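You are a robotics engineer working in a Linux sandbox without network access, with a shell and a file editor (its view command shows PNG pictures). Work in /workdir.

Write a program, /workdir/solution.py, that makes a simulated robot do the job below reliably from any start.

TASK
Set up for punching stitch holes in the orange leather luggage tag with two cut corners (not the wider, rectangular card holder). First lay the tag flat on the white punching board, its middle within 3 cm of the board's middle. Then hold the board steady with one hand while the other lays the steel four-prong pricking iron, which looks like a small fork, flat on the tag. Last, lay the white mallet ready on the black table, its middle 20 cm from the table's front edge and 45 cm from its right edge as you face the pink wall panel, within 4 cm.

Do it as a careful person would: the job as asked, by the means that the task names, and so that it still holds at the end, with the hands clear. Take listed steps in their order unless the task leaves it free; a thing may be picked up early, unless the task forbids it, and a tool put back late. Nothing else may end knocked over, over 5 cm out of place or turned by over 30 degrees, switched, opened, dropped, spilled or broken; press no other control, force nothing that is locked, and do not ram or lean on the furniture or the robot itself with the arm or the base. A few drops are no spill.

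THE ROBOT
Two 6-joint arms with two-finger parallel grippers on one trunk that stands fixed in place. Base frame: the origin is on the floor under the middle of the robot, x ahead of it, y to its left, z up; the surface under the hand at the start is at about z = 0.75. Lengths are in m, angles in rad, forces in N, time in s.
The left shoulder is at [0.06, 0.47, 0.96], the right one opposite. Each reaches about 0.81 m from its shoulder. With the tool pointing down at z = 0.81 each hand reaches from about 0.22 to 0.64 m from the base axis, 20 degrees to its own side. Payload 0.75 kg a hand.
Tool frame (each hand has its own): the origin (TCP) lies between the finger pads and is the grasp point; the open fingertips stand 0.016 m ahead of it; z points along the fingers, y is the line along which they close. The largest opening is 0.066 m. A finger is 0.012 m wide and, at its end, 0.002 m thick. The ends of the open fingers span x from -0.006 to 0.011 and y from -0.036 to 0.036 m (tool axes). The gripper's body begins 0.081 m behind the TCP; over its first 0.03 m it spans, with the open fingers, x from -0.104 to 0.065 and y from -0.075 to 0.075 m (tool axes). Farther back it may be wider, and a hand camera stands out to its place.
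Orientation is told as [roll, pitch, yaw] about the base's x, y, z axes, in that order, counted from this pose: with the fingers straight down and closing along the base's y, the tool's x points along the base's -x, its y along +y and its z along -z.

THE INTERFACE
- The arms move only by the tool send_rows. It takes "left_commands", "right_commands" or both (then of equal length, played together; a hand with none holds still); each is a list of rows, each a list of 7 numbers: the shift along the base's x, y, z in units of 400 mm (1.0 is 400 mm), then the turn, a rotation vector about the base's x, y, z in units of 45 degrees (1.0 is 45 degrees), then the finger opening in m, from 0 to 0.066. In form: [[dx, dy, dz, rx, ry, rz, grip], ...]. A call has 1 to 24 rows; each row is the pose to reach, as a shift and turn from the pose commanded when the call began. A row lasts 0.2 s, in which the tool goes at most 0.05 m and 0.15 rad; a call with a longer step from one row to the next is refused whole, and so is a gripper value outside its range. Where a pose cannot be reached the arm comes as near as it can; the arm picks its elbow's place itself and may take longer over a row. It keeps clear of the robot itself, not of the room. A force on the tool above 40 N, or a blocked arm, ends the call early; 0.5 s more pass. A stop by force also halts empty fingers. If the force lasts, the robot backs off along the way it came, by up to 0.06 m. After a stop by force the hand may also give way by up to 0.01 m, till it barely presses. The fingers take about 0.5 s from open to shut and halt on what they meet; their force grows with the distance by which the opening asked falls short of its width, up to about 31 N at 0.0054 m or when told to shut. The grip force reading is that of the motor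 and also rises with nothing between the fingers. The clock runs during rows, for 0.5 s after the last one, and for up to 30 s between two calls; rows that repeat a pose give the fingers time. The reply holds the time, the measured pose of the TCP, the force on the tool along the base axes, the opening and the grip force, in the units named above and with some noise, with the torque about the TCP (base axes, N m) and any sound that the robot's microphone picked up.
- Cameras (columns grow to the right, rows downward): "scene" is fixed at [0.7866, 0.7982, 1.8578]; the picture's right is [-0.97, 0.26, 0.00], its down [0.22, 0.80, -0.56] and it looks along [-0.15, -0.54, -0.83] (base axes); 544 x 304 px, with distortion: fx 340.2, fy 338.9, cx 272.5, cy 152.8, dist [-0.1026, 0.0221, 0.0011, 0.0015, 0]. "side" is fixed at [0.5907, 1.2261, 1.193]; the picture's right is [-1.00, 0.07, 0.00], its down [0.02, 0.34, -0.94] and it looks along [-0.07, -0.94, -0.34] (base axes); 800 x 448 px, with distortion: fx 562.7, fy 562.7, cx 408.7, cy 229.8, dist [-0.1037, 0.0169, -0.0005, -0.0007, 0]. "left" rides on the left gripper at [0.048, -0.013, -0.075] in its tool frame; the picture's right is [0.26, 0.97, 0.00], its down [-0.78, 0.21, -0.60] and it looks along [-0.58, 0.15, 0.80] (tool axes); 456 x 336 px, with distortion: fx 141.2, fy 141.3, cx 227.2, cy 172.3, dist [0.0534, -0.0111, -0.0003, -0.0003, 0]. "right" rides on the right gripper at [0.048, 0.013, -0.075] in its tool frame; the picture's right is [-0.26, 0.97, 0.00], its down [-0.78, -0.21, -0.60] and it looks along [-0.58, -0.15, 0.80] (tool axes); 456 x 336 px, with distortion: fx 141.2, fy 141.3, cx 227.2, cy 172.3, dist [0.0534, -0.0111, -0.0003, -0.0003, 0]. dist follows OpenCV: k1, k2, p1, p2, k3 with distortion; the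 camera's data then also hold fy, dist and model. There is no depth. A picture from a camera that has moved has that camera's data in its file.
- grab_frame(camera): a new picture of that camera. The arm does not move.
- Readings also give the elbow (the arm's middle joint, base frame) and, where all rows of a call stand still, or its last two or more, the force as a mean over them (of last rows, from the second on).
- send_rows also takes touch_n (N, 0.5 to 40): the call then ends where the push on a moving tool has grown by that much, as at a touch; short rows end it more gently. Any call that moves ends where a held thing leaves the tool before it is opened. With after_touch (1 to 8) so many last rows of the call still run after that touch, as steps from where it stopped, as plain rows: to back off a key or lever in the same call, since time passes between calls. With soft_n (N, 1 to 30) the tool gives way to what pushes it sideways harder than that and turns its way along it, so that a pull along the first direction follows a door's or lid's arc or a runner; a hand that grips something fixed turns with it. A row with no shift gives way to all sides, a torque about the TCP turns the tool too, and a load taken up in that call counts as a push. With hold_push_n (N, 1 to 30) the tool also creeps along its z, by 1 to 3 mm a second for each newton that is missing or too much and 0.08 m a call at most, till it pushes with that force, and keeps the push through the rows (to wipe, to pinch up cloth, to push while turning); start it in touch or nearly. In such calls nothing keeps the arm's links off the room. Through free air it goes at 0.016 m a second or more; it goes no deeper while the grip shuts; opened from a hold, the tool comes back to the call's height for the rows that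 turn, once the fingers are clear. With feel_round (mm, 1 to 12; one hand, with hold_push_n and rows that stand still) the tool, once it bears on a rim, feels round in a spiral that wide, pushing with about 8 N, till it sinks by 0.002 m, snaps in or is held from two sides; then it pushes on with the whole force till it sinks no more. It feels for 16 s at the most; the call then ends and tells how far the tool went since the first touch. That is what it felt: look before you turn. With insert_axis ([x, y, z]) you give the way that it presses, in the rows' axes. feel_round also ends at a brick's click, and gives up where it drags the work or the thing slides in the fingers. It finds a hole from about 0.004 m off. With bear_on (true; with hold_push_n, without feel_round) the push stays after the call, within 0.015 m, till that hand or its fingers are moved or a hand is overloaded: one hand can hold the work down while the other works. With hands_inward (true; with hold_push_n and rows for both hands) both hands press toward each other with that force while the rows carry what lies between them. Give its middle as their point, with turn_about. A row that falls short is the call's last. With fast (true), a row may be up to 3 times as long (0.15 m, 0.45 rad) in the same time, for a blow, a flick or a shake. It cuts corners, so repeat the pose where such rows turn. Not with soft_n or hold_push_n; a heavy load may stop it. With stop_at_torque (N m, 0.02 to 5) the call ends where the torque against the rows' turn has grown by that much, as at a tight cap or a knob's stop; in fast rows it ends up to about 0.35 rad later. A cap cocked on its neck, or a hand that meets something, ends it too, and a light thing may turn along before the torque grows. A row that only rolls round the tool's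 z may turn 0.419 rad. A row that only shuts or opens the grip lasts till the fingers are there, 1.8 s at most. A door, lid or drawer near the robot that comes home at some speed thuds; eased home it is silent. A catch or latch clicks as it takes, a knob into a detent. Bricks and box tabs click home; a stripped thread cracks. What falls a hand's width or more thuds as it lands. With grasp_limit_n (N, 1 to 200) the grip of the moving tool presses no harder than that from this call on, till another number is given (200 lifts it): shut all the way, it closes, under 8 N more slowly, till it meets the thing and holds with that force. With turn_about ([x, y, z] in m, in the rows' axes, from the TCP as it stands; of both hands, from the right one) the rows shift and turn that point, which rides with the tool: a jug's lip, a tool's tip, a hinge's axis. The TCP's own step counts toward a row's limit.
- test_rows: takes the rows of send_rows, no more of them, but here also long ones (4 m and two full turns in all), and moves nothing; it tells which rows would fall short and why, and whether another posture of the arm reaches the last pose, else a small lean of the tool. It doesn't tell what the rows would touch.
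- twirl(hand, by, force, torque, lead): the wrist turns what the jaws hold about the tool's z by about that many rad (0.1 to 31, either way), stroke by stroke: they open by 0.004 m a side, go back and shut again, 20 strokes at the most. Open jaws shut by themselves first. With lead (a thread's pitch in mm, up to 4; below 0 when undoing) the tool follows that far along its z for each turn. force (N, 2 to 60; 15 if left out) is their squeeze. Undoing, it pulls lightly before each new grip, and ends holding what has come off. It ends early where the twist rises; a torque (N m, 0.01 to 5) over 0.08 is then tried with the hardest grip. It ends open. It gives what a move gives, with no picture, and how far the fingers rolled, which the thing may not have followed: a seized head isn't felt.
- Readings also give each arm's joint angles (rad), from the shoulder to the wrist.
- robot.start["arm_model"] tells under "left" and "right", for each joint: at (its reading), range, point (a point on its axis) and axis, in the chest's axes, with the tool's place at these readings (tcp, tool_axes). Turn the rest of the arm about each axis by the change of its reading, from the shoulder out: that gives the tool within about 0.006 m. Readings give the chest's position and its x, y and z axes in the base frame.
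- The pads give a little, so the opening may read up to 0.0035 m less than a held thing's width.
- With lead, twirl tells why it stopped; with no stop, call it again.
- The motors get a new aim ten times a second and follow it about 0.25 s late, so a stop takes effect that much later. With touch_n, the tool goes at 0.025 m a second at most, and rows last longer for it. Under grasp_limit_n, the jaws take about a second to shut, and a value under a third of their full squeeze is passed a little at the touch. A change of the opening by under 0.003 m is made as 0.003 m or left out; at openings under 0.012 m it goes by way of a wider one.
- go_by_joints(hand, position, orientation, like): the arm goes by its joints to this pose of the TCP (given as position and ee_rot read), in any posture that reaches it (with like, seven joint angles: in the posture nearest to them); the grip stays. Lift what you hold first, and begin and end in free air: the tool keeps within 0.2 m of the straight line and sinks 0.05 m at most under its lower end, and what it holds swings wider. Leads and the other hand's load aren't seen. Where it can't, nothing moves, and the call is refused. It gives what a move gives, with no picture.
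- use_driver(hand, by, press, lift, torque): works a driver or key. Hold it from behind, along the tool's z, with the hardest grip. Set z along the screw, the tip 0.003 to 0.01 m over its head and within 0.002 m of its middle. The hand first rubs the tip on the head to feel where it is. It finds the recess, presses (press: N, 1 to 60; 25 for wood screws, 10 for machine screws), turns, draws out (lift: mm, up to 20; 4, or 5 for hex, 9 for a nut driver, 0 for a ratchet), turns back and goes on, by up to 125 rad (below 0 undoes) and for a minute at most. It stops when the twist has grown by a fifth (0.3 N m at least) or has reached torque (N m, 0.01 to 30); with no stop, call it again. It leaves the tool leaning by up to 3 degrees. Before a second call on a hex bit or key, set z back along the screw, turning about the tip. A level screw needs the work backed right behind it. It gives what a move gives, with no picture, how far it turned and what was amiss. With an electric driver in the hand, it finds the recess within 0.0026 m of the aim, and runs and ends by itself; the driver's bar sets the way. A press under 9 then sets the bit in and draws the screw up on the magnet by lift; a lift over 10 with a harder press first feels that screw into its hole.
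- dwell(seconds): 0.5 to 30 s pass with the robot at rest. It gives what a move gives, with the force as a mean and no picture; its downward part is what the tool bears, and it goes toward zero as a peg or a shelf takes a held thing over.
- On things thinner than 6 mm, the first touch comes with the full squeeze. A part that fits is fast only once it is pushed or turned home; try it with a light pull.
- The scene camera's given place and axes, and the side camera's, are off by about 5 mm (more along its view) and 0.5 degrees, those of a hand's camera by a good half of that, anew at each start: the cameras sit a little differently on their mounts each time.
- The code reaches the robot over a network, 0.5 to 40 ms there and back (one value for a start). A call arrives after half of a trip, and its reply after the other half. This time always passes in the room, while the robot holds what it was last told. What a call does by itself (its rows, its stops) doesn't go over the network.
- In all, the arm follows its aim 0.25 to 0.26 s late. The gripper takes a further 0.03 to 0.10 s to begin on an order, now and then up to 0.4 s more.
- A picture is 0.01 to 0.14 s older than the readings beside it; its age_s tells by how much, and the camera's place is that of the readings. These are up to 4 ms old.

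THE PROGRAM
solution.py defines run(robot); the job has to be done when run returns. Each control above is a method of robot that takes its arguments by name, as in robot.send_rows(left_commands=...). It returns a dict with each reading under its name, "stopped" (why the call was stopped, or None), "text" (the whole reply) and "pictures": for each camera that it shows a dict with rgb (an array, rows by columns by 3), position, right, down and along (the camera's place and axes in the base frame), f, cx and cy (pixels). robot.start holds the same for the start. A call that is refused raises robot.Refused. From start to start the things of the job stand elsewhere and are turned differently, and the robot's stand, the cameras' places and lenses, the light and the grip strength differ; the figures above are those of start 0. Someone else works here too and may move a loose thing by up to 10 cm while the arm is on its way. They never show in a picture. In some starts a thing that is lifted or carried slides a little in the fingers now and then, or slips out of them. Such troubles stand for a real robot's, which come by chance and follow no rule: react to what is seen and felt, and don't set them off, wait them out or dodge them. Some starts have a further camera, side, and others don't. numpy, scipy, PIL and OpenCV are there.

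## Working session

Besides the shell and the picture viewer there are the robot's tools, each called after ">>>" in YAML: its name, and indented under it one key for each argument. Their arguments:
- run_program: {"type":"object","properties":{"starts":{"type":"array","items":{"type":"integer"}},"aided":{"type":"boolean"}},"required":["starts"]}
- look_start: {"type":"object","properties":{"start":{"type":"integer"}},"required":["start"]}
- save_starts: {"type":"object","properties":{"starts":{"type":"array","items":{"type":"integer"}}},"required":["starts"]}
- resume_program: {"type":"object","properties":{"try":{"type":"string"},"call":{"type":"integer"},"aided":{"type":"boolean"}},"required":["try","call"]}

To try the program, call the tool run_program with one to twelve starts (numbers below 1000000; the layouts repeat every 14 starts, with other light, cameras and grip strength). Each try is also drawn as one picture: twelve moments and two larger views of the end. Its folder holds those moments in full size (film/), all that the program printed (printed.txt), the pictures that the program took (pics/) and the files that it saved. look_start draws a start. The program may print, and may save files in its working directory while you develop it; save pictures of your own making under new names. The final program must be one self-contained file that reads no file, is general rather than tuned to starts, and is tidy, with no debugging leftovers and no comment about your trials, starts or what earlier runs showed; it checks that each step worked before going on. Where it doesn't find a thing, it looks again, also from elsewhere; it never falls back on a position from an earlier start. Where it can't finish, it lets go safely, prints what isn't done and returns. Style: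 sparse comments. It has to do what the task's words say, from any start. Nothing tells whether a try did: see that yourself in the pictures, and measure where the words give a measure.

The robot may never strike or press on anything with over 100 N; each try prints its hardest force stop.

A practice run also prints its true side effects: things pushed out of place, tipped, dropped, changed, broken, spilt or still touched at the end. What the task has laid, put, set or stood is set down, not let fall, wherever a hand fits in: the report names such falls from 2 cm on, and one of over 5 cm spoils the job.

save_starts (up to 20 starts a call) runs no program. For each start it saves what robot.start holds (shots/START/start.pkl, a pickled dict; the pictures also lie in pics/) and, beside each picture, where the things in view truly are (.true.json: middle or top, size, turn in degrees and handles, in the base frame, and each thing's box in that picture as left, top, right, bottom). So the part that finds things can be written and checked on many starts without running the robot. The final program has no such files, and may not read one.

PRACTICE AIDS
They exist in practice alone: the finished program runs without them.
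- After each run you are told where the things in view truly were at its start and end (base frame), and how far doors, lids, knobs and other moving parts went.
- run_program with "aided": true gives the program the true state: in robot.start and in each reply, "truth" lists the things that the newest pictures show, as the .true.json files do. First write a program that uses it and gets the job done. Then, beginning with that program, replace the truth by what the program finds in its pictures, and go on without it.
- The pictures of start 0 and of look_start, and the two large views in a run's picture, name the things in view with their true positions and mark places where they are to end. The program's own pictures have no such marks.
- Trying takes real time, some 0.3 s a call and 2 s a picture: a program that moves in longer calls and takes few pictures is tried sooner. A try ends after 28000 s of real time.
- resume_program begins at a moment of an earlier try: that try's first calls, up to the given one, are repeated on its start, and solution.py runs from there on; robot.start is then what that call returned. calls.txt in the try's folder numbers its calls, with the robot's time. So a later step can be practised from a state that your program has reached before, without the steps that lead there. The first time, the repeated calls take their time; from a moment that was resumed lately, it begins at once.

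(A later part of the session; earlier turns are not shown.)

```bash
cd /workdir; python3 -c "
import json,pickle,glob
for s in range(20):
    d=pickle.load(open(f'shots/{s}/start.pkl','rb'))
    T={}
    for f in glob.glob(f'shots/{s}/pics/*.true.json'):
        for t in json.load(open(f))['things']:
            T[t['name']+('_top' if 'top' in t else '')]=t
    print(s,'L',d['left_position'],'R',d['right_position'],d['pictures']['scene']['position'],d['pictures']['side']['position'])
    for k,t in sorted(T.items()):
        if k in('punching board_top','pencil'): continue
        if 'size' not in t: print(t); continue
        print('    ',k[:12].ljust(12),t.get('centre',t.get('top')),t['size'] if s<1 or 'table' in k else '',t['yaw'],t.get('tilt',''))
"
```

```text
0 L [0.3407, 0.0972, 0.9999] R [0.3849, -0.1626, 0.9709] [0.7866 0.7982 1.8578] [0.5907 1.2261 1.193 ]
     black work t [0.71, 0.008, 0.75] [1.18, 0.84] -90.0 
     four-prong p [0.373, 0.188, 0.752] [0.105, 0.014, 0.005] -24.0 0
     leather lugg [0.329, -0.167, 0.751] [0.095, 0.05, 0.003] 0.0 0
     mallet       [0.59, 0.178, 0.757] [0.145, 0.051, 0.017] 31.0 2
     punching boa [0.416, 0.014, 0.756] [0.2, 0.15, 0.012] -174.0 0
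1 L [0.3326, 0.1205, 1.0149] R [0.423, -0.2084, 0.9684] [0.6276 1.032  1.5865] [0.1674 1.1705 1.1044]
     black work t [0.61, 0.008, 0.75] [1.18, 0.84] -90.0 
     clear ruler  [0.65, 0.212, 0.752]  151.0 2
     four-prong p [0.377, 0.138, 0.752]  2.0 0
     leather card [0.656, 0.117, 0.751]  -69.0 0
     leather lugg [0.284, -0.183, 0.751]  0.0 0
{'name': 'long leather sliver', 'centre': [0.809, -0.248, 0.751], 'corners': [[0.84, -0.219, 0.752], [0.836, -0.215, 0.752], [0.774, -0.271, 0.751], [0.778, -0.277, 0.751]], 'top_z': 0.752, 'own_corners': [[0.774, -0.271, 0.751], [0.778, -0.277, 0.751], [0.817, -0.251, 0.752], [0.84, -0.219, 0.752]], 'lies_open': 1.0}
{'name': 'long leather tab', 'centre': [0.819, -0.187, 0.752], 'corners': [[0.87, -0.152, 0.753], [0.83, -0.122, 0.753], [0.764, -0.223, 0.751], [0.805, -0.251, 0.751]], 'top_z': 0.754, 'own_corners': [[0.83, -0.122, 0.753], [0.764, -0.223, 0.751], [0.805, -0.251, 0.751], [0.87, -0.152, 0.753]], 'lies_open': 1.0}
     mallet       [0.261, 0.245, 0.757]  168.0 2
     metal bowl   [0.67, -0.368, 0.771]  -90.0 0
     punching boa [0.417, 0.012, 0.756]  175.0 0
{'name': 'smudged leather panel', 'centre': [0.811, -0.135, 0.751], 'corners': [[0.846, -0.175, 0.751], [0.837, -0.078, 0.751], [0.771, -0.093, 0.751], [0.788, -0.193, 0.751]], 'top_z': 0.751, 'own_corners': [[0.771, -0.093, 0.751], [0.788, -0.193, 0.751], [0.846, -0.175, 0.751], [0.837, -0.078, 0.751]], 'lies_open': 1.0, 'box': [133, 215, 145, 224]}
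{'name': 'tape backing scrap', 'centre': [0.638, -0.101, 0.75], 'corners': [[0.652, -0.103, 0.75], [0.65, -0.096, 0.75], [0.621, -0.1, 0.75], [0.623, -0.108, 0.75]], 'top_z': 0.75, 'own_corners': [[0.621, -0.1, 0.75], [0.623, -0.108, 0.75], [0.652, -0.103, 0.75], [0.65, -0.096, 0.75]], 'lies_open': 1.0}
     thread reel  [0.735, -0.143, 0.765]  -115.0 0
2 L [0.3481, 0.064, 0.9643] R [0.3617, -0.2095, 1.01] [0.5464 1.2867 1.7451] [0.7114 1.1536 1.1375]
     black work t [0.66, -0.042, 0.75] [1.18, 0.84] -90.0 
     clear ruler  [0.7, 0.162, 0.752]  151.0 2
     four-prong p [0.367, 0.098, 0.752]  -19.0 0
     leather card [0.706, 0.067, 0.751]  -69.0 0
     leather lugg [0.386, -0.234, 0.751]  0.0 0
     mallet       [0.372, 0.253, 0.757]  170.0 2
     punching boa [0.453, -0.025, 0.756]  -178.0 0
3 L [0.4077, 0.2633, 0.9945] R [0.3374, -0.108, 1.0069] [0.0725 1.1031 1.9936] [0.8371 1.2198 1.1751]
     black work t [0.61, 0.058, 0.75] [1.18, 0.84] -90.0 
     clear ruler  [0.65, 0.262, 0.752]  151.0 2
     double-sided [0.591, 0.506, 0.758]  -90.0 0
     four-prong p [0.306, 0.254, 0.752]  -45.0 0
     leather card [0.656, 0.168, 0.751]  -69.0 0
     leather lugg [0.291, -0.188, 0.751]  0.0 0
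{'name': 'lining cloth', 'centre': [0.652, 0.394, 0.756], 'corners': [[0.817, 0.415, 0.756], [0.49, 0.576, 0.75], [0.461, 0.42, 0.75], [0.722, 0.212, 0.751]], 'top_z': 0.771, 'own_corners': [[0.49, 0.576, 0.75], [0.461, 0.42, 0.75], [0.722, 0.212, 0.751], [0.817, 0.415, 0.756]], 'lies_open': 1.0, 'box': [185, 140, 328, 226]}
     mallet       [0.359, 0.458, 0.757]  40.0 2
     punching boa [0.312, 0.074, 0.756]  -10.0 0
4 L [0.3326, 0.1234, 1.0431] R [0.3213, -0.1483, 1.0094] [0.6928 1.0969 1.4937] [0.0987 1.1189 1.32  ]
     black work t [0.61, 0.008, 0.75] [1.18, 0.84] -90.0 
     clear ruler  [0.65, 0.212, 0.752]  151.0 2
     four-prong p [0.223, 0.184, 0.752]  5.0 0
     leather card [0.656, 0.118, 0.751]  -69.0 0
     leather lugg [0.403, -0.131, 0.751]  0.0 0
     mallet       [0.295, 0.304, 0.757]  -173.0 2
     punching boa [0.37, 0.01, 0.756]  0.0 0
5 L [0.3538, 0.0046, 0.9675] R [0.4653, -0.3622, 0.9828] [0.9478 0.8999 1.6288] [0.4587 1.1789 1.1668]
     black work t [0.66, -0.042, 0.75] [1.18, 0.84] -90.0 
     clear ruler  [0.7, 0.162, 0.752]  151.0 2
     four-prong p [0.308, 0.107, 0.752]  27.0 0
     leather card [0.706, 0.067, 0.751]  -69.0 0
     leather lugg [0.273, -0.334, 0.751]  0.0 0
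     mallet       [0.555, 0.101, 0.757]  -23.0 2
     metal bowl   [0.72, -0.418, 0.771]  -90.0 0
     punching boa [0.348, -0.042, 0.756]  0.0 0
     thread reel  [0.785, -0.193, 0.765]  -115.0 0
6 L [0.3252, 0.1409, 0.993] R [0.3829, -0.1677, 0.9871] [0.819  0.772  1.8066] [0.5577 1.1676 1.2404]
     black work t [0.61, 0.008, 0.75] [1.18, 0.84] -90.0 
     clear ruler  [0.65, 0.212, 0.752]  151.0 2
     four-prong p [0.38, 0.17, 0.752]  97.0 0
     knotted trim [0.731, -0.106, 0.752]  -90.0 0
     leather card [0.656, 0.117, 0.751]  -69.0 0
     leather lugg [0.371, -0.175, 0.751]  0.0 0
     mallet       [0.349, 0.317, 0.757]  142.0 2
     metal bowl   [0.67, -0.368, 0.771]  -90.0 0
     punching boa [0.426, 0.008, 0.756]  176.0 0
     thread reel  [0.735, -0.143, 0.765]  -115.0 0
7 L [0.3434, 0.0869, 0.9867] R [0.3204, -0.1513, 1.0263] [0.9788 0.7621 1.8375] [0.4305 1.2012 1.2833]
     black work t [0.71, 0.008, 0.75] [1.18, 0.84] -90.0 
     four-prong p [0.297, 0.057, 0.752]  -76.0 0
     leather lugg [0.491, -0.264, 0.751]  0.0 0
     mallet       [0.391, 0.258, 0.757]  19.0 2
     punching boa [0.496, 0.026, 0.756]  -175.0 0
8 L [0.398, 0.2183, 1.019] R [0.3243, -0.1425, 1.0347] [0.5799 1.1641 2.0153] [0.1767 1.1091 1.3728]
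     black work t [0.66, 0.008, 0.75] [1.18, 0.84] -90.0 
     clear ruler  [0.7, 0.212, 0.752]  151.0 2
     double-sided [0.641, 0.456, 0.758]  -90.0 0
     four-prong p [0.468, 0.187, 0.752]  67.0 0
     leather card [0.706, 0.117, 0.751]  -69.0 0
     leather lugg [0.273, -0.149, 0.751]  0.0 0
{'name': 'lining cloth', 'centre': [0.702, 0.344, 0.756], 'corners': [[0.868, 0.365, 0.756], [0.54, 0.526, 0.75], [0.511, 0.37, 0.75], [0.772, 0.162, 0.751]], 'top_z': 0.771, 'own_corners': [[0.54, 0.526, 0.75], [0.511, 0.37, 0.75], [0.772, 0.162, 0.751], [0.868, 0.365, 0.756]], 'lies_open': 1.0, 'box': [185, 155, 314, 229]}
     mallet       [0.31, 0.241, 0.757]  -140.0 2
     punching boa [0.389, 0.015, 0.756]  170.0 0
9 L [0.3861, 0.2246, 1.0062] R [0.3319, -0.1227, 1.0074] [0.8333 1.1034 1.4984] [-0.0444  1.1183  1.2327]
     black work t [0.61, 0.058, 0.75] [1.18, 0.84] -90.0 
     clear ruler  [0.65, 0.262, 0.752]  151.0 1
     double-sided [0.591, 0.506, 0.758]  -90.0 0
     four-prong p [0.248, 0.212, 0.752]  -154.0 0
     leather card [0.656, 0.167, 0.751]  -69.0 0
     leather lugg [0.308, -0.137, 0.751]  0.0 0
{'name': 'lining cloth', 'centre': [0.652, 0.394, 0.756], 'corners': [[0.818, 0.415, 0.756], [0.49, 0.576, 0.75], [0.461, 0.42, 0.75], [0.722, 0.212, 0.751]], 'top_z': 0.771, 'own_corners': [[0.49, 0.576, 0.75], [0.461, 0.42, 0.75], [0.722, 0.212, 0.751], [0.818, 0.415, 0.756]], 'lies_open': 1.0, 'box': [203, 148, 343, 232]}
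     mallet       [0.494, 0.343, 0.757]  24.0 2
     punching boa [0.358, 0.079, 0.756]  172.0 0
10 L [0.29, 0.017, 1.0465] R [0.4363, -0.3551, 1.0155] [0.9292 0.6877 1.809 ] [0.9163 1.07   1.2571]
     black work t [0.61, -0.042, 0.75] [1.18, 0.84] -90.0 
     four-prong p [0.398, 0.099, 0.752]  44.0 0
     leather lugg [0.316, -0.275, 0.751]  0.0 0
     mallet       [0.277, 0.146, 0.757]  122.0 2
     metal bowl   [0.67, -0.418, 0.771]  -90.0 0
     punching boa [0.334, -0.035, 0.756]  -4.0 0
     thread reel  [0.735, -0.193, 0.765]  -115.0 0
11 L [0.3235, 0.1436, 1.0259] R [0.3962, -0.1322, 0.9376] [0.5611 1.1255 1.5335] [-0.0171  1.1174  1.2568]
     black work t [0.61, 0.058, 0.75] [1.18, 0.84] -90.0 
     clear ruler  [0.65, 0.262, 0.752]  151.0 2
     four-prong p [0.314, 0.183, 0.752]  23.0 0
     knotted trim [0.731, -0.056, 0.752]  -90.0 0
     leather card [0.656, 0.167, 0.751]  -69.0 0
     leather lugg [0.263, -0.147, 0.751]  0.0 0
     mallet       [0.368, 0.355, 0.757]  120.0 2
     metal bowl   [0.67, -0.318, 0.771]  -90.0 0
     punching boa [0.37, 0.06, 0.756]  0.0 0
{'name': 'tape backing scrap', 'centre': [0.638, -0.051, 0.75], 'corners': [[0.652, -0.053, 0.75], [0.65, -0.046, 0.75], [0.621, -0.05, 0.75], [0.623, -0.058, 0.75]], 'top_z': 0.75, 'own_corners': [[0.621, -0.05, 0.75], [0.623, -0.058, 0.75], [0.652, -0.053, 0.75], [0.65, -0.046, 0.75]], 'lies_open': 1.0}
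     thread reel  [0.735, -0.093, 0.765]  -115.0 0
12 L [0.3932, 0.1419, 0.9508] R [0.429, -0.2137, 0.9465] [0.8096 0.7756 1.8293] [0.6584 1.1686 1.275 ]
     black work t [0.66, 0.008, 0.75] [1.18, 0.84] -90.0 
     clear ruler  [0.7, 0.212, 0.752]  151.0 2
     four-prong p [0.393, 0.16, 0.752]  111.0 0
     knotted trim [0.781, -0.106, 0.752]  -90.0 0
     leather card [0.706, 0.117, 0.751]  -69.0 0
     leather lugg [0.38, -0.192, 0.751]  0.0 0
{'name': 'lining cloth', 'centre': [0.702, 0.344, 0.756], 'corners': [[0.868, 0.365, 0.756], [0.54, 0.526, 0.75], [0.511, 0.37, 0.75], [0.772, 0.162, 0.751]], 'top_z': 0.771, 'own_corners': [[0.54, 0.526, 0.75], [0.511, 0.37, 0.75], [0.772, 0.162, 0.751], [0.868, 0.365, 0.756]], 'lies_open': 1.0, 'box': [206, 191, 326, 252]}
     mallet       [0.378, 0.428, 0.757]  106.0 2
     metal bowl   [0.72, -0.368, 0.771]  -90.0 0
     punching boa [0.42, 0.01, 0.756]  0.0 0
     thread reel  [0.785, -0.143, 0.765]  -115.0 0
13 L [0.3254, 0.1404, 0.9991] R [0.3347, -0.1152, 1.0138] [0.2002 0.9704 1.6176] [0.767  1.1768 1.1709]
     black work t [0.56, 0.008, 0.75] [1.18, 0.84] -90.0 
     clear ruler  [0.6, 0.212, 0.752]  151.0 2
     four-prong p [0.24, 0.323, 0.752]  85.0 0
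     knotted trim [0.681, -0.106, 0.752]  -90.0 0
     leather card [0.606, 0.117, 0.751]  -69.0 0
     leather lugg [0.339, -0.217, 0.751]  0.0 0
{'name': 'lining cloth', 'centre': [0.602, 0.344, 0.756], 'corners': [[0.768, 0.365, 0.756], [0.44, 0.526, 0.75], [0.411, 0.37, 0.75], [0.672, 0.162, 0.751]], 'top_z': 0.771, 'own_corners': [[0.44, 0.526, 0.75], [0.411, 0.37, 0.75], [0.672, 0.162, 0.751], [0.768, 0.365, 0.756]], 'lies_open': 1.0, 'box': [209, 153, 346, 229]}
     mallet       [0.37, 0.235, 0.757]  97.0 2
     punching boa [0.276, 0.036, 0.756]  -82.0 0
     thread reel  [0.685, -0.143, 0.765]  -115.0 0
14 L [0.3371, 0.1087, 0.9848] R [0.4032, -0.225, 0.964] [1.0196 0.7586 1.8157] [0.9462 1.1912 1.1284]
     black work t [0.71, 0.008, 0.75] [1.18, 0.84] -90.0 
     four-prong p [0.373, 0.188, 0.752]  -24.0 0
     leather lugg [0.329, -0.167, 0.751]  0.0 0
     mallet       [0.59, 0.179, 0.757]  31.0 2
     metal bowl   [0.77, -0.368, 0.771]  -90.0 0
     punching boa [0.416, 0.014, 0.756]  -174.0 0
15 L [0.3384, 0.1034, 1.0162] R [0.3288, -0.1316, 1.0068] [0.6285 0.8986 1.7532] [0.0974 1.1151 1.236 ]
     black work t [0.61, 0.008, 0.75] [1.18, 0.84] -90.0 
     clear ruler  [0.65, 0.212, 0.752]  151.0 2
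     four-prong p [0.377, 0.138, 0.752]  2.0 0
     leather card [0.656, 0.117, 0.751]  -69.0 0
     leather lugg [0.284, -0.183, 0.751]  0.0 0
     mallet       [0.261, 0.245, 0.757]  168.0 2
     punching boa [0.417, 0.012, 0.756]  175.0 0
16 L [0.3397, 0.0997, 0.9945] R [0.4284, -0.2595, 0.9402] [0.7026 0.9766 1.5735] [0.2542 1.114  1.1081]
     black work t [0.66, -0.042, 0.75] [1.18, 0.84] -90.0 
     clear ruler  [0.7, 0.162, 0.752]  151.0 2
     four-prong p [0.367, 0.098, 0.752]  -19.0 0
     leather card [0.706, 0.067, 0.751]  -69.0 0
     leather lugg [0.386, -0.234, 0.751]  0.0 0
     mallet       [0.372, 0.253, 0.757]  170.0 2
     metal bowl   [0.72, -0.418, 0.771]  -90.0 0
     punching boa [0.453, -0.025, 0.756]  -178.0 0
     thread reel  [0.785, -0.193, 0.765]  -115.0 0
17 L [0.4424, 0.2845, 1.0077] R [0.2856, -0.0475, 0.9515] [-0.2534  0.6371  1.6466] [0.4305 1.1988 1.3512]
     black work t [0.61, 0.058, 0.75] [1.18, 0.84] -90.0 
     clear ruler  [0.65, 0.262, 0.752]  151.0 2
     double-sided [0.591, 0.506, 0.758]  -90.0 0
     four-prong p [0.306, 0.254, 0.752]  -45.0 0
     leather card [0.656, 0.168, 0.751]  -69.0 0
     leather lugg [0.291, -0.188, 0.751]  0.0 0
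{'name': 'lining cloth', 'centre': [0.652, 0.394, 0.756], 'corners': [[0.817, 0.415, 0.756], [0.49, 0.576, 0.75], [0.461, 0.42, 0.75], [0.722, 0.212, 0.751]], 'top_z': 0.771, 'own_corners': [[0.49, 0.576, 0.75], [0.461, 0.42, 0.75], [0.722, 0.212, 0.751], [0.817, 0.415, 0.756]], 'lies_open': 1.0, 'box': [180, 124, 328, 219]}
     mallet       [0.359, 0.458, 0.757]  40.0 2
     punching boa [0.312, 0.074, 0.756]  -10.0 0
{'name': 'tape backing scrap', 'centre': [0.638, -0.051, 0.75], 'corners': [[0.652, -0.053, 0.75], [0.65, -0.046, 0.75], [0.622, -0.049, 0.75], [0.623, -0.058, 0.75]], 'top_z': 0.75, 'own_corners': [[0.622, -0.049, 0.75], [0.623, -0.058, 0.75], [0.652, -0.053, 0.75], [0.65, -0.046, 0.75]], 'lies_open': 1.0, 'box': [62, 137, 71, 149]}
18 L [0.359, 0.215, 1.0333] R [0.3889, -0.1532, 0.9412] [0.869  0.8816 2.1969] [0.4574 1.2283 1.1849]
     black work t [0.61, 0.008, 0.75] [1.18, 0.84] -90.0 
     clear ruler  [0.65, 0.212, 0.752]  151.0 2
     double-sided [0.591, 0.456, 0.758]  -90.0 0
     four-prong p [0.223, 0.184, 0.752]  5.0 0
     leather card [0.656, 0.118, 0.751]  -69.0 0
     leather lugg [0.403, -0.131, 0.751]  0.0 0
{'name': 'lining cloth', 'centre': [0.652, 0.344, 0.756], 'corners': [[0.817, 0.365, 0.756], [0.49, 0.526, 0.75], [0.461, 0.37, 0.75], [0.722, 0.162, 0.751]], 'top_z': 0.771, 'own_corners': [[0.49, 0.526, 0.75], [0.461, 0.37, 0.75], [0.722, 0.162, 0.751], [0.817, 0.365, 0.756]], 'lies_open': 1.0, 'box': [186, 152, 311, 228]}
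     mallet       [0.295, 0.304, 0.757]  -173.0 2
     metal bowl   [0.67, -0.368, 0.771]  -90.0 0
     punching boa [0.37, 0.01, 0.756]  0.0 0
{'name': 'tape backing scrap', 'centre': [0.638, -0.101, 0.75], 'corners': [[0.652, -0.103, 0.75], [0.65, -0.096, 0.75], [0.622, -0.099, 0.75], [0.623, -0.108, 0.75]], 'top_z': 0.75, 'own_corners': [[0.622, -0.099, 0.75], [0.623, -0.108, 0.75], [0.652, -0.103, 0.75], [0.65, -0.096, 0.75]], 'lies_open': 1.0}
     thread reel  [0.735, -0.143, 0.765]  -115.0 0
19 L [0.3522, 0.0374, 0.9901] R [0.3808, -0.3888, 0.9655] [0.9679 0.926  1.5817] [0.3451 1.1711 1.1363]
     black work t [0.66, -0.042, 0.75] [1.18, 0.84] -90.0 
     clear ruler  [0.7, 0.162, 0.752]  151.0 2
     four-prong p [0.308, 0.107, 0.752]  27.0 0
     leather card [0.706, 0.068, 0.751]  -69.0 0
     leather lugg [0.273, -0.334, 0.751]  0.0 0
     mallet       [0.555, 0.101, 0.757]  -23.0 2
     metal bowl   [0.72, -0.418, 0.771]  -90.0 0
     punching boa [0.348, -0.042, 0.756]  0.0 0
```

View /tmp/m_side_0.png

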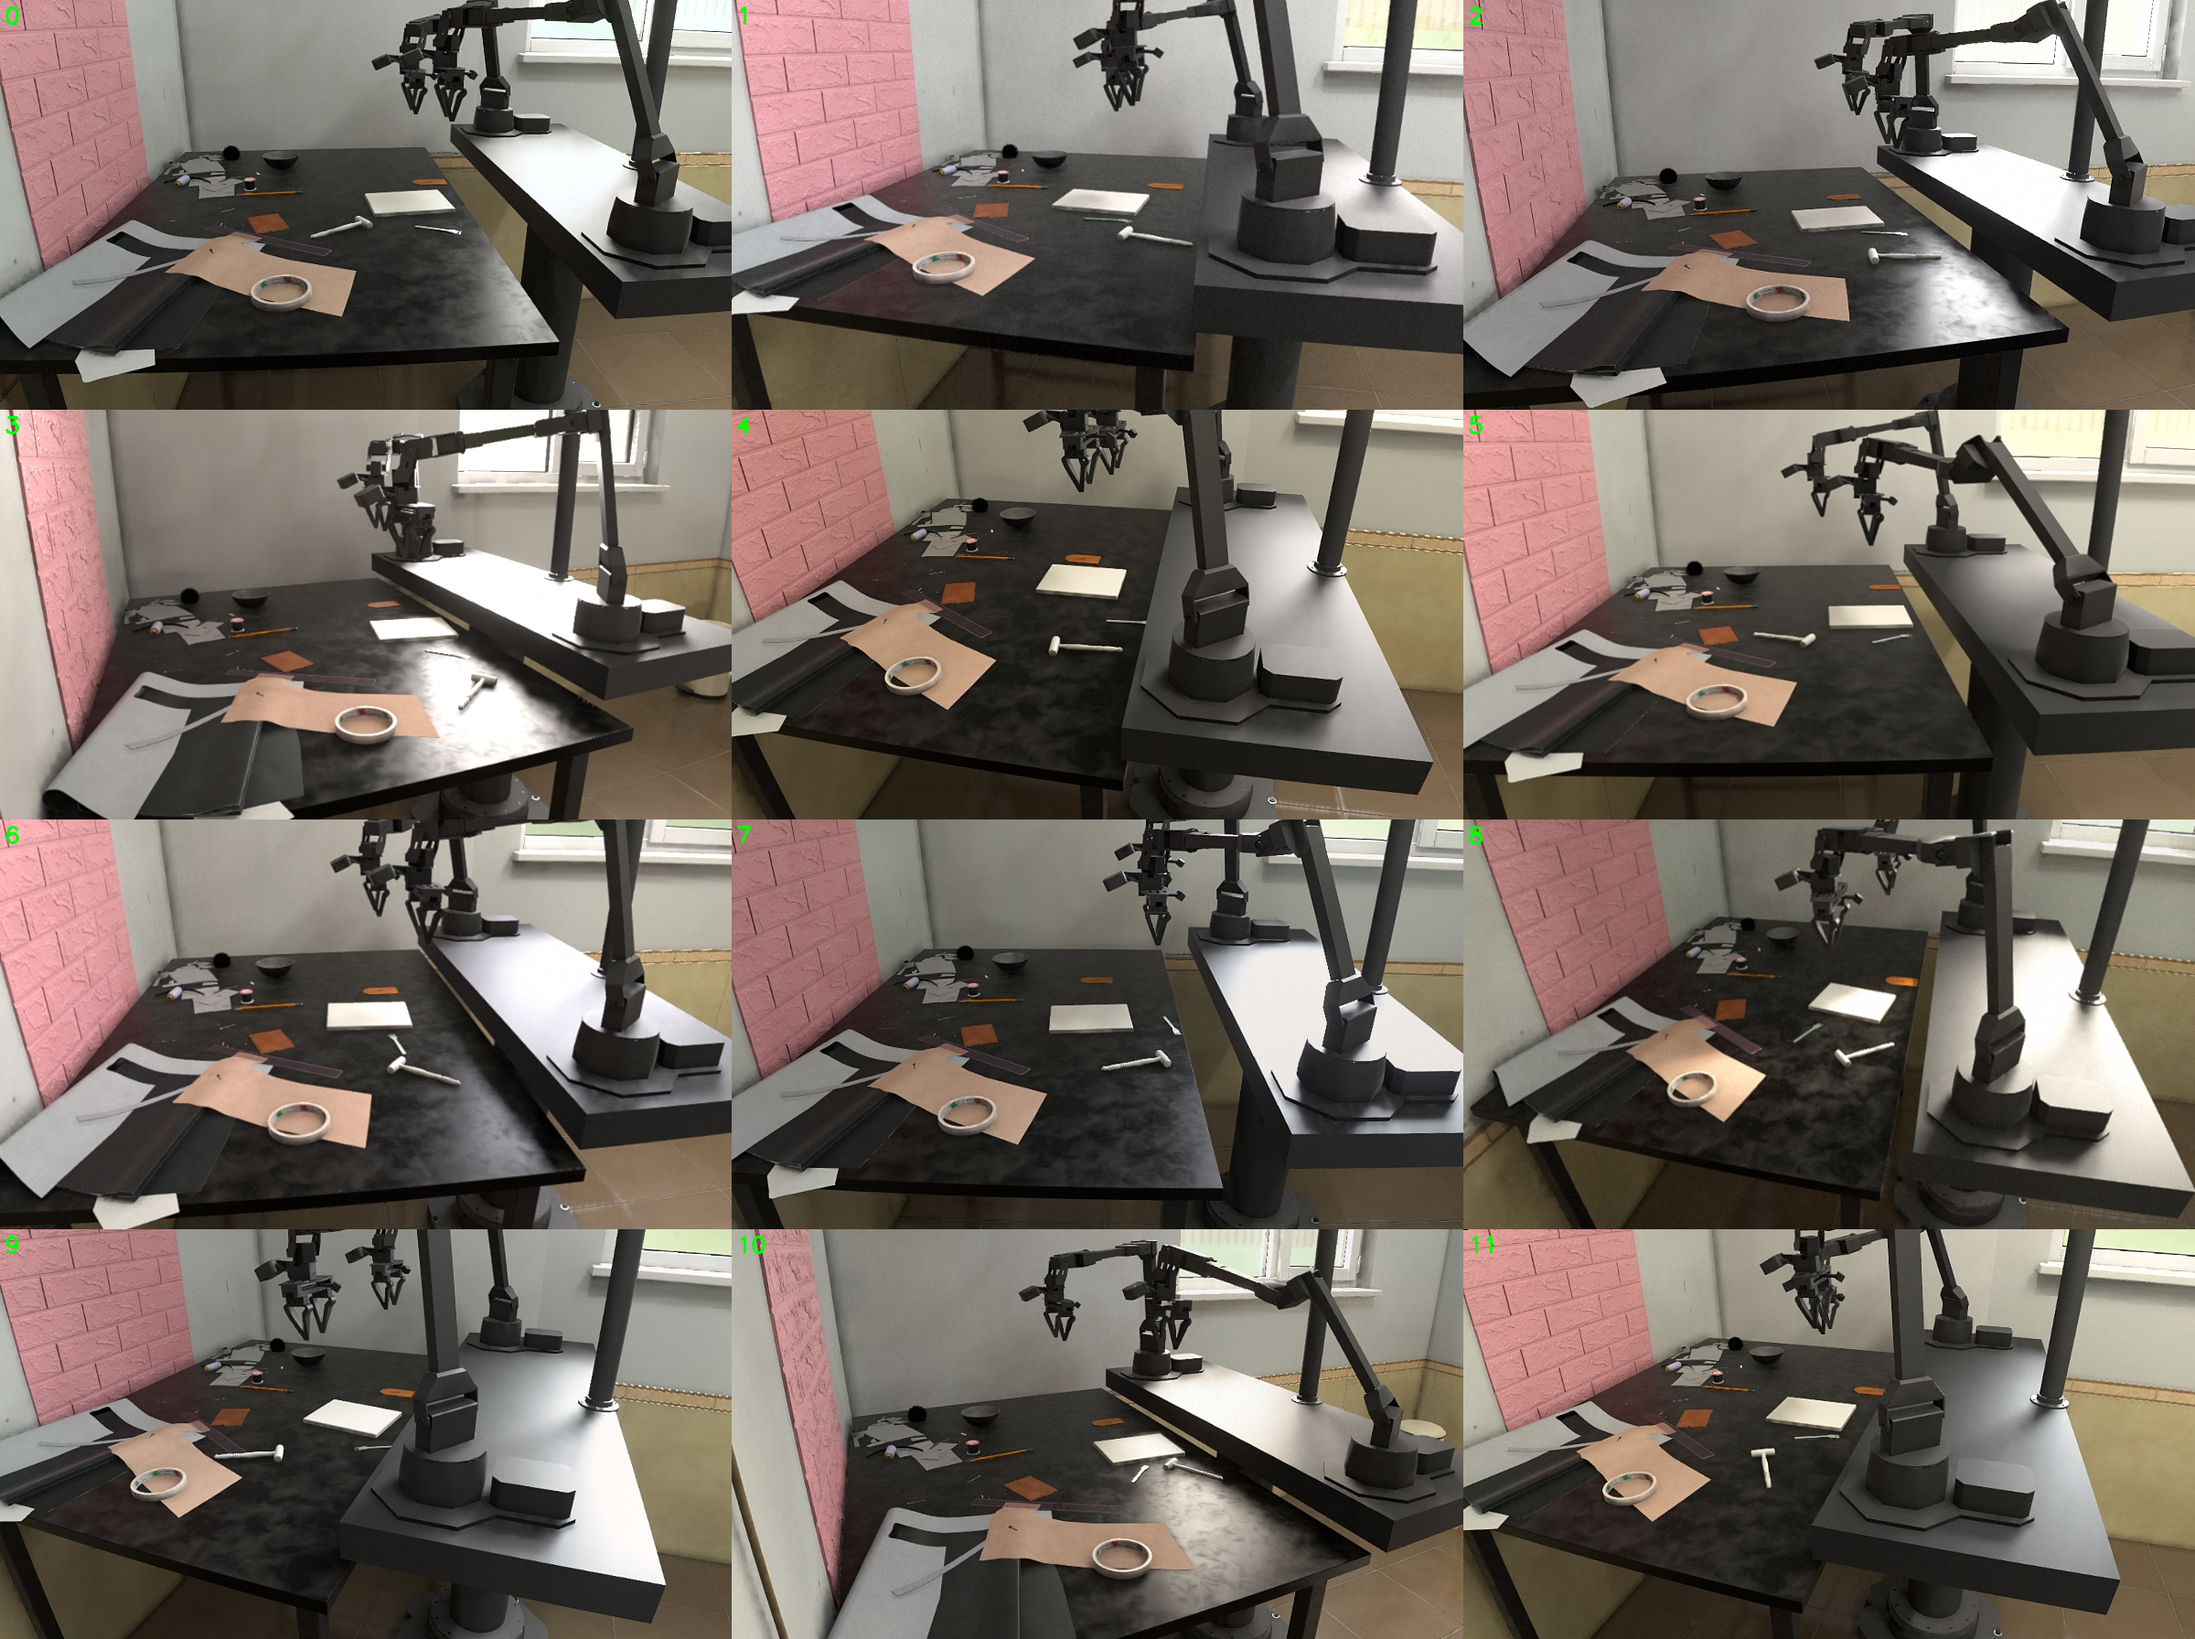

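View /tmp/m_left_0.png

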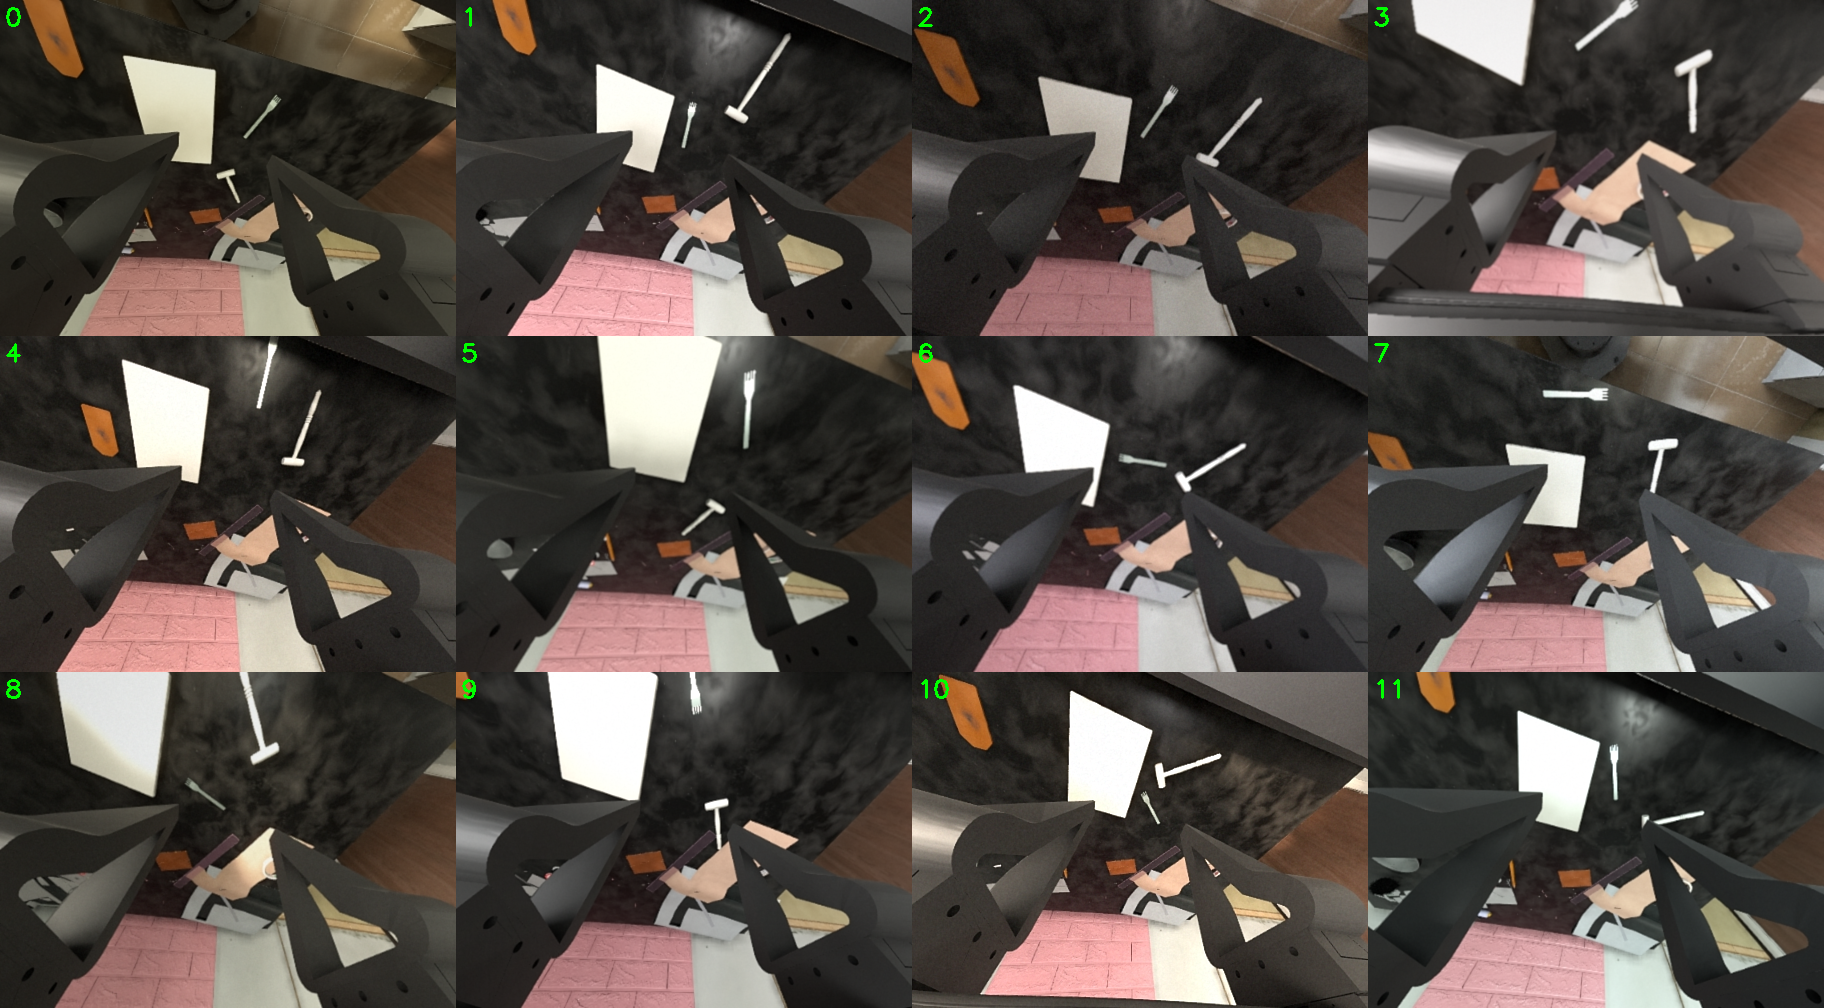

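```bash
mkdir -p /workdir/dev; cd /workdir; cat > solution.py <<'E'
import numpy as np, pickle, time
from scipy.spatial.transform import Rotation as Rot
R0=np.diag([-1.,1,-1])
def eeR(r): return Rot.from_euler('xyz',r).as_matrix()@R0
def run(robot):
    log=[]
    st=robot.start
    print([k for k in st], dir(robot))
    T={t['name']:t for t in st['truth'] if 'centre' in t} if isinstance(st['truth'],list) else st['truth']
    print(st['truth'])
    cmd={h:(np.array(st[h+'_position']),eeR(st[h+'_ee_rot'])) for h in('left','right')}
    def move(h,p,R,g=0.066,**k):
        p0,R0_=cmd[h]; p=np.array(p)
        dv=Rot.from_matrix(R@R0_.T).as_rotvec()
        n=int(max(np.linalg.norm(p-p0)/0.03,np.linalg.norm(dv)/0.12))+1
        rows=[list((p-p0)*i/n/0.4)+list(dv*i/n/(np.pi/4))+[g] for i in range(1,n+1)]
        r=robot.send_rows(**{h+'_commands':rows},**k)
        cmd[h]=(p,R)
        print(h,'cmd',p.round(4),Rot.from_matrix(R@R0).as_euler('xyz').round(3),'->',r[h+'_position'],r[h+'_ee_rot'],r[h+'_contact_force'],r['time'],r['stopped'],list(r.get('pictures',{})))
        log.append(('move',h,p,R,r))
        return r
    def snap(c):
        r=robot.grab_frame(camera=c); log.append(('snap',c,None,None,r)); return r
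    tag=np.array(T['leather luggage tag']['centre']); iron=np.array(T['four-prong pricking iron']['centre']); mal=np.array(T['mallet']['centre'])
    r=move('right',tag+[0,0,0.15],R0); print(r['text']); print(r.keys())
    r=snap('right'); print(r['text']); print(r.keys())
    move('right',tag+[0,0,0.08],R0); snap('right')
    move('right',tag+[0,0,0.045],R0); snap('right')
    move('right',tag+[0.03,0,0.045],R0); snap('right');snap('side')
    move('right',tag+[0.03,0,0.045],R0,g=0.0); snap('right')
    move('right',tag+[0.03,0,0.2],R0)
    move('left',iron+[0,0,0.15],R0); snap('left')
    move('left',iron+[0.02,0,0.05],R0); snap('left')
    move('left',iron+[0.1,0,0.15],R0); snap('left')
    move('left',mal+[-0.03,0.02,0.10],R0); snap('left')
    move('left',mal+[-0.03,0.02,0.06],R0); snap('left')
    print(robot.test_rows(left_commands=[[0.5,-0.5,0,0,0,0,0.06]]))
    pickle.dump((st,log),open('log.pkl','wb'))
E
```

```text
(no output)
```

>>> run_program:
  starts: [0]
  aided: true

```text
start 0: the program ran to its end; ended at 14 s after 23 calls; force stops 0; side effects: none; picture: runs/002_start0/film.png
truly, at the start (base frame, m): leather luggage tag middle [0.329, -0.167, 0.751], turned 0.0 degrees; punching board top [0.416, 0.014, 0.761], turned 96.0 degrees; punching board middle [0.416, 0.014, 0.756], turned -174.0 degrees; four-prong pricking iron middle [0.373, 0.188, 0.752], turned -24.0 degrees; mallet middle [0.59, 0.178, 0.757], turned 31.0 degrees; black work table top [0.71, 0.008, 0.75], turned -90.0 degrees; pencil middle [0.774, -0.088, 0.754], turned -176.0 degrees
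truly, at the end (base frame, m): leather luggage tag middle [0.329, -0.167, 0.751], turned 0.0 degrees; punching board top [0.416, 0.014, 0.761], turned 96.0 degrees; punching board middle [0.416, 0.014, 0.756], turned -174.0 degrees; four-prong pricking iron middle [0.328, 0.253, 0.752], turned -24.0 degrees; mallet middle [0.59, 0.178, 0.757], turned 31.0 degrees; black work table top [0.71, 0.008, 0.75], turned -90.0 degrees; clear ruler middle [0.75, 0.212, 0.752], turned 151.0 degrees; leather card holder middle [0.756, 0.117, 0.751], turned -69.0 degrees; lining cloth middle [0.752, 0.344, 0.756], its own corners [[0.59, 0.526, 0.75], [0.561, 0.37, 0.75], [0.822, 0.162, 0.751], [0.918, 0.365, 0.756]], 100% lying open; double-sided tape roll middle [0.691, 0.456, 0.758], turned -90.0 degrees; pencil middle [0.774, -0.088, 0.754], turned -176.0 degrees; thread reel middle [0.835, -0.143, 0.765], turned -115.0 degrees; leather strap middle [0.968, 0.365, 0.76], its own corners [[0.875, 0.307, 0.76], [0.875, 0.292, 0.76], [1.062, 0.422, 0.773], [1.053, 0.434, 0.771]], 100% lying open
 []
{'stopped': None, 'text': 'left hand would fall short: row 1 (row 1: joint 2 at its end (1 is at the shoulder); short by 0.244 m and 0.0 rad; no clear posture reaches the last pose from here)', 'left hand would fall short': 'row 1 (row 1: joint 2 at its end (1 is at the shoulder); short by 0.244 m and 0.0 rad; no clear posture reaches the last pose from here)', 'truth': [{'name': 'leather luggage tag', 'centre': [0.329, -0.167, 0.751], 'size': [0.095, 0.05, 0.003], 'yaw': 0.0, 'tilt': 0, 'foot_top_z': [0.75, 0.753]}, {'name': 'punching board', 'top': [0.416, 0.014, 0.761], 'size': [0.14, 0.19], 'yaw': 96.0}, {'name': 'punching board', 'centre': [0.416, 0.014, 0.756], 'size': [0.2, 0.15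, 0.012], 'yaw': -174.0, 'tilt': 0, 'foot_top_z': [0.75, 0.762]}, {'name': 'four-prong pricking iron', 'centre': [0.328, 0.253, 0.752], 'size': [0.105, 0.014, 0.005], 'yaw': -24.0, 'tilt': 0, 'foot_top_z': [0.75, 0.755]}, {'name': 'mallet', 'centre': [0.59, 0.178, 0.757], 'size': [0.145, 0.051, 0.017], 'yaw': 31.0, 'tilt': 2, 'foot_top_z': [0.746, 0.767]}, {'name': 'black work table', 'top': [0.71, 0.008, 0.75], 'size': [1.18, 0.84], 'yaw': -90.0}, {'name': 'clear ruler', 'centre': [0.75, 0.212, 0.752], 'size': [0.312, 0.03, 0.002], 'yaw': 151.0, 'tilt': 2, 'foot_top_z': [0.75, 0.754]}, {'name': 'leather card holder', 'centre': [0.756, 0.117, 0.751], 'size': [0.105, 0.076, 0.003], 'yaw': -69.0, 'tilt': 0, 'foot_top_z': [0.75, 0.753]}, {'name': 'lining cloth', 'centre': [0.752, 0.344, 0.756], 'corners': [[0.918, 0.365, 0.756], [0.59, 0.526, 0.75], [0.561, 0.37, 0.75], [0.822, 0.162, 0.751]], 'top_z': 0.771, 'own_corners': [[0.59, 0.526, 0.75], [0.561, 0.37, 0.75], [0.822, 0.162, 0.751], [0.918, 0.365, 0.756]], 'lies_open': 1.0}, {'name': 'double-sided tape roll', 'centre': [0.691, 0.456, 0.758], 'size': [0.102, 0.102, 0.015], 'yaw': -90.0, 'tilt': 0, 'foot_top_z': [0.751, 0.766]}, {'name': 'pencil', 'centre': [0.774, -0.088, 0.754], 'size': [0.176, 0.008, 0.007], 'yaw': -176.0, 'tilt': 0, 'foot_top_z': [0.75, 0.757]}, {'name': 'thread reel', 'centre': [0.835, -0.143, 0.765], 'size': [0.034, 0.034, 0.03], 'yaw': -115.0, 'tilt': 0, 'foot_top_z': [0.75, 0.78]}, {'name': 'leather strap', 'centre': [0.968, 0.365, 0.76], 'corners': [[1.062, 0.422, 0.773], [1.053, 0.434, 0.771], [0.875, 0.307, 0.76], [0.875, 0.292, 0.76]], 'top_z': 0.773, 'own_corners': [[0.875, 0.307, 0.76], [0.875, 0.292, 0.76], [1.062, 0.422, 0.773], [1.053, 0.434, 0.771]], 'lies_open': 1.0}], 'pictures': {}}
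```

```bash
cd /workdir/runs/002_start0; ls . pics film; cut -c1-260 printed.txt | grep -v "^\[{" | head -60; head -5 calls.txt | cut -c1-300
```

```text
.:
calls.txt
film
film.png
log.pkl
pics
printed.txt
solution.py

film:
00_0s.png
01_0s.png
02_5s.png
03_5s.png
04_5s.png
05_5s.png
06_11s.png
07_11s.png
08_11s.png
09_11s.png
10_14s.png
11_14s.png

pics:
000_left.json
000_left.png
000_right.json
000_right.png
000_scene.json
000_scene.png
000_side.json
000_side.png
002_right.json
002_right.png
004_right.json
004_right.png
006_right.json
006_right.png
008_right.json
008_right.png
009_side.json
009_side.png
012_right.json
012_right.png
015_left.json
015_left.png
017_left.json
017_left.png
020_left.json
020_left.png
022_left.json
022_left.png
024_left.json
024_left.png
['stopped', 'text', 'time', 'left_position', 'left_ee_rot', 'left_contact_force', 'left_torque', 'left_finger_gap', 'left_finger_force', 'left_joint angles', 'left_elbow', 'right_position', 'right_ee_rot', 'right_contact_force', 'right_torque', 'right_finger_g
right cmd [ 0.329 -0.167  0.901] [0. 0. 0.] -> [0.3297, -0.1677, 0.8945] [-0.017, 0.016, 0.002] [13.1, 14.9, -2.5] 1.1 None []
time: 1.1
left_position: [0.3405, 0.0972, 0.9999]
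left_ee_rot: [0.011, 0.009, 0.0]
left_contact_force: [1.0, -2.6, 1.1]
left_torque: [0.16, 0.03, 0.01]
left_finger_gap: 0.066
left_finger_force: 0.1
left_joint angles: [0.925, 0.391, 0.0, 1.23, 0.002, 1.534, 0.925]
left_elbow: [0.1621, 0.3349, 1.215]
right_position: [0.3297, -0.1677, 0.8945]
right_ee_rot: [-0.017, 0.016, 0.002]
right_contact_force: [13.1, 14.9, -2.5]
right_torque: [-0.23, 0.31, 0.04]
right_finger_gap: 0.066
right_finger_force: 0.0
right_joint angles: [0.841, 0.29, 0.0, 1.752, 0.0, 1.124, 0.84]
right_elbow: [0.1548, -0.364, 1.2309]
right joints allow a turn about the tool's z of: [2.094, -3.84]
chest position: [-0.0001, 0.0001, 0.96]
chest axes: [[1.0, 0.0, 0.0], [0.0, 1.0, 0.0], [0.0, 0.0, 1.0]]
dict_keys(['stopped', 'text', 'time', 'left_position', 'left_ee_rot', 'left_contact_force', 'left_torque', 'left_finger_gap', 'left_finger_force', 'left_joint angles', 'left_elbow', 'right_position', 'right_ee_rot', 'right_contact_force', 'right_torque', 'righ
taken
dict_keys(['stopped', 'text', 'taken', 'truth', 'pictures'])
right cmd [ 0.329 -0.167  0.831] [0. 0. 0.] -> [0.3305, -0.1671, 0.8406] [0.014, -0.014, 0.0] [2.0, 3.5, 5.1] 2.3 None []
right cmd [ 0.329 -0.167  0.796] [0. 0. 0.] -> [0.3306, -0.1671, 0.8057] [0.014, -0.014, 0.002] [3.1, 2.3, 6.2] 3.2 None []
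right cmd [ 0.359 -0.167  0.796] [0. 0. 0.] -> [0.3531, -0.1695, 0.7991] [0.009, -0.008, 0.002] [-11.1, -11.1, 2.3] 4.0 None []
right cmd [ 0.359 -0.167  0.796] [0. 0. 0.] -> [0.3545, -0.1694, 0.7995] [0.007, -0.01, 0.002] [-10.8, -10.7, 2.4] 5.1 None []
right cmd [ 0.359 -0.167  0.951] [0. 0. 0.] -> [0.3567, -0.169, 0.937] [-0.021, 0.02, 0.002] [-1.7, -0.8, -9.6] 6.8 None []
left cmd [0.373 0.188 0.902] [0. 0. 0.] -> [0.372, 0.1888, 0.897] [0.012, 0.016, -0.002] [12.3, -12.2, -1.8] 8.4 None []
left cmd [0.393 0.188 0.802] [0. 0. 0.] -> [0.3926, 0.1879, 0.8117] [-0.012, -0.011, -0.002] [1.0, -3.3, 5.4] 9.7 None []
left cmd [0.473 0.188 0.902] [0. 0. 0.] -> [0.4693, 0.1892, 0.9058] [-0.007, -0.004, 0.0] [-15.9, 10.1, -2.2] 11.2 None []
left cmd [0.56  0.198 0.857] [0. 0. 0.] -> [0.5551, 0.1994, 0.8598] [-0.007, 0.0, -0.002] [-23.2, 12.3, -0.8] 12.6 None []
left cmd [0.56  0.198 0.817] [0. 0. 0.] -> [0.5575, 0.198, 0.8228] [-0.01, -0.007, -0.002] [2.2, -1.5, 5.1] 13.7 None []
{'stopped': None, 'text': 'left hand would fall short: row 1 (row 1: joint 2 at its end (1 is at the shoulder); short by 0.244 m and 0.0 rad; no clear posture reaches the last pose from here)', 'left hand would fall short': 'row 1 (row 1: joint 2 at its end (1
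1 1.1 s send_rows
2 1.1 s grab_frame
3 2.3 s send_rows
4 2.3 s grab_frame
5 3.2 s send_rows
```

```bash
cd /workdir; cat > dev/mont.py <<'E'
import sys,cv2,numpy as np,os
def mont(files,out,n=3,scale=1.0):
    ims=[]
    for f in files:
        im=cv2.imread(f) if isinstance(f,str) else f
        if ims: im=cv2.resize(im,(ims[0].shape[1],ims[0].shape[0]))
        elif scale!=1: im=cv2.resize(im,None,fx=scale,fy=scale,interpolation=cv2.INTER_CUBIC if scale>1 else cv2.INTER_AREA)
        im=im.copy()
        if isinstance(f,str): cv2.putText(im,os.path.basename(f)[:-4],(3,14),0,0.5,(0,255,0),1)
        ims.append(im)
    while len(ims)%n: ims.append(np.zeros_like(ims[0]))
    cv2.imwrite(out,np.vstack([np.hstack(ims[i:i+n]) for i in range(0,len(ims),n)]))
if __name__=='__main__':
    mont(sys.argv[3:],'/tmp/m.png',int(sys.argv[1]),float(sys.argv[2]))
E
cd runs/002_start0/pics; python3 /workdir/dev/mont.py 3 1.0 002_right.png 004_right.png 006_right.png 008_right.png 012_right.png 015_left.png 017_left.png 020_left.png 024_left.png
```

```text
(no output)
```

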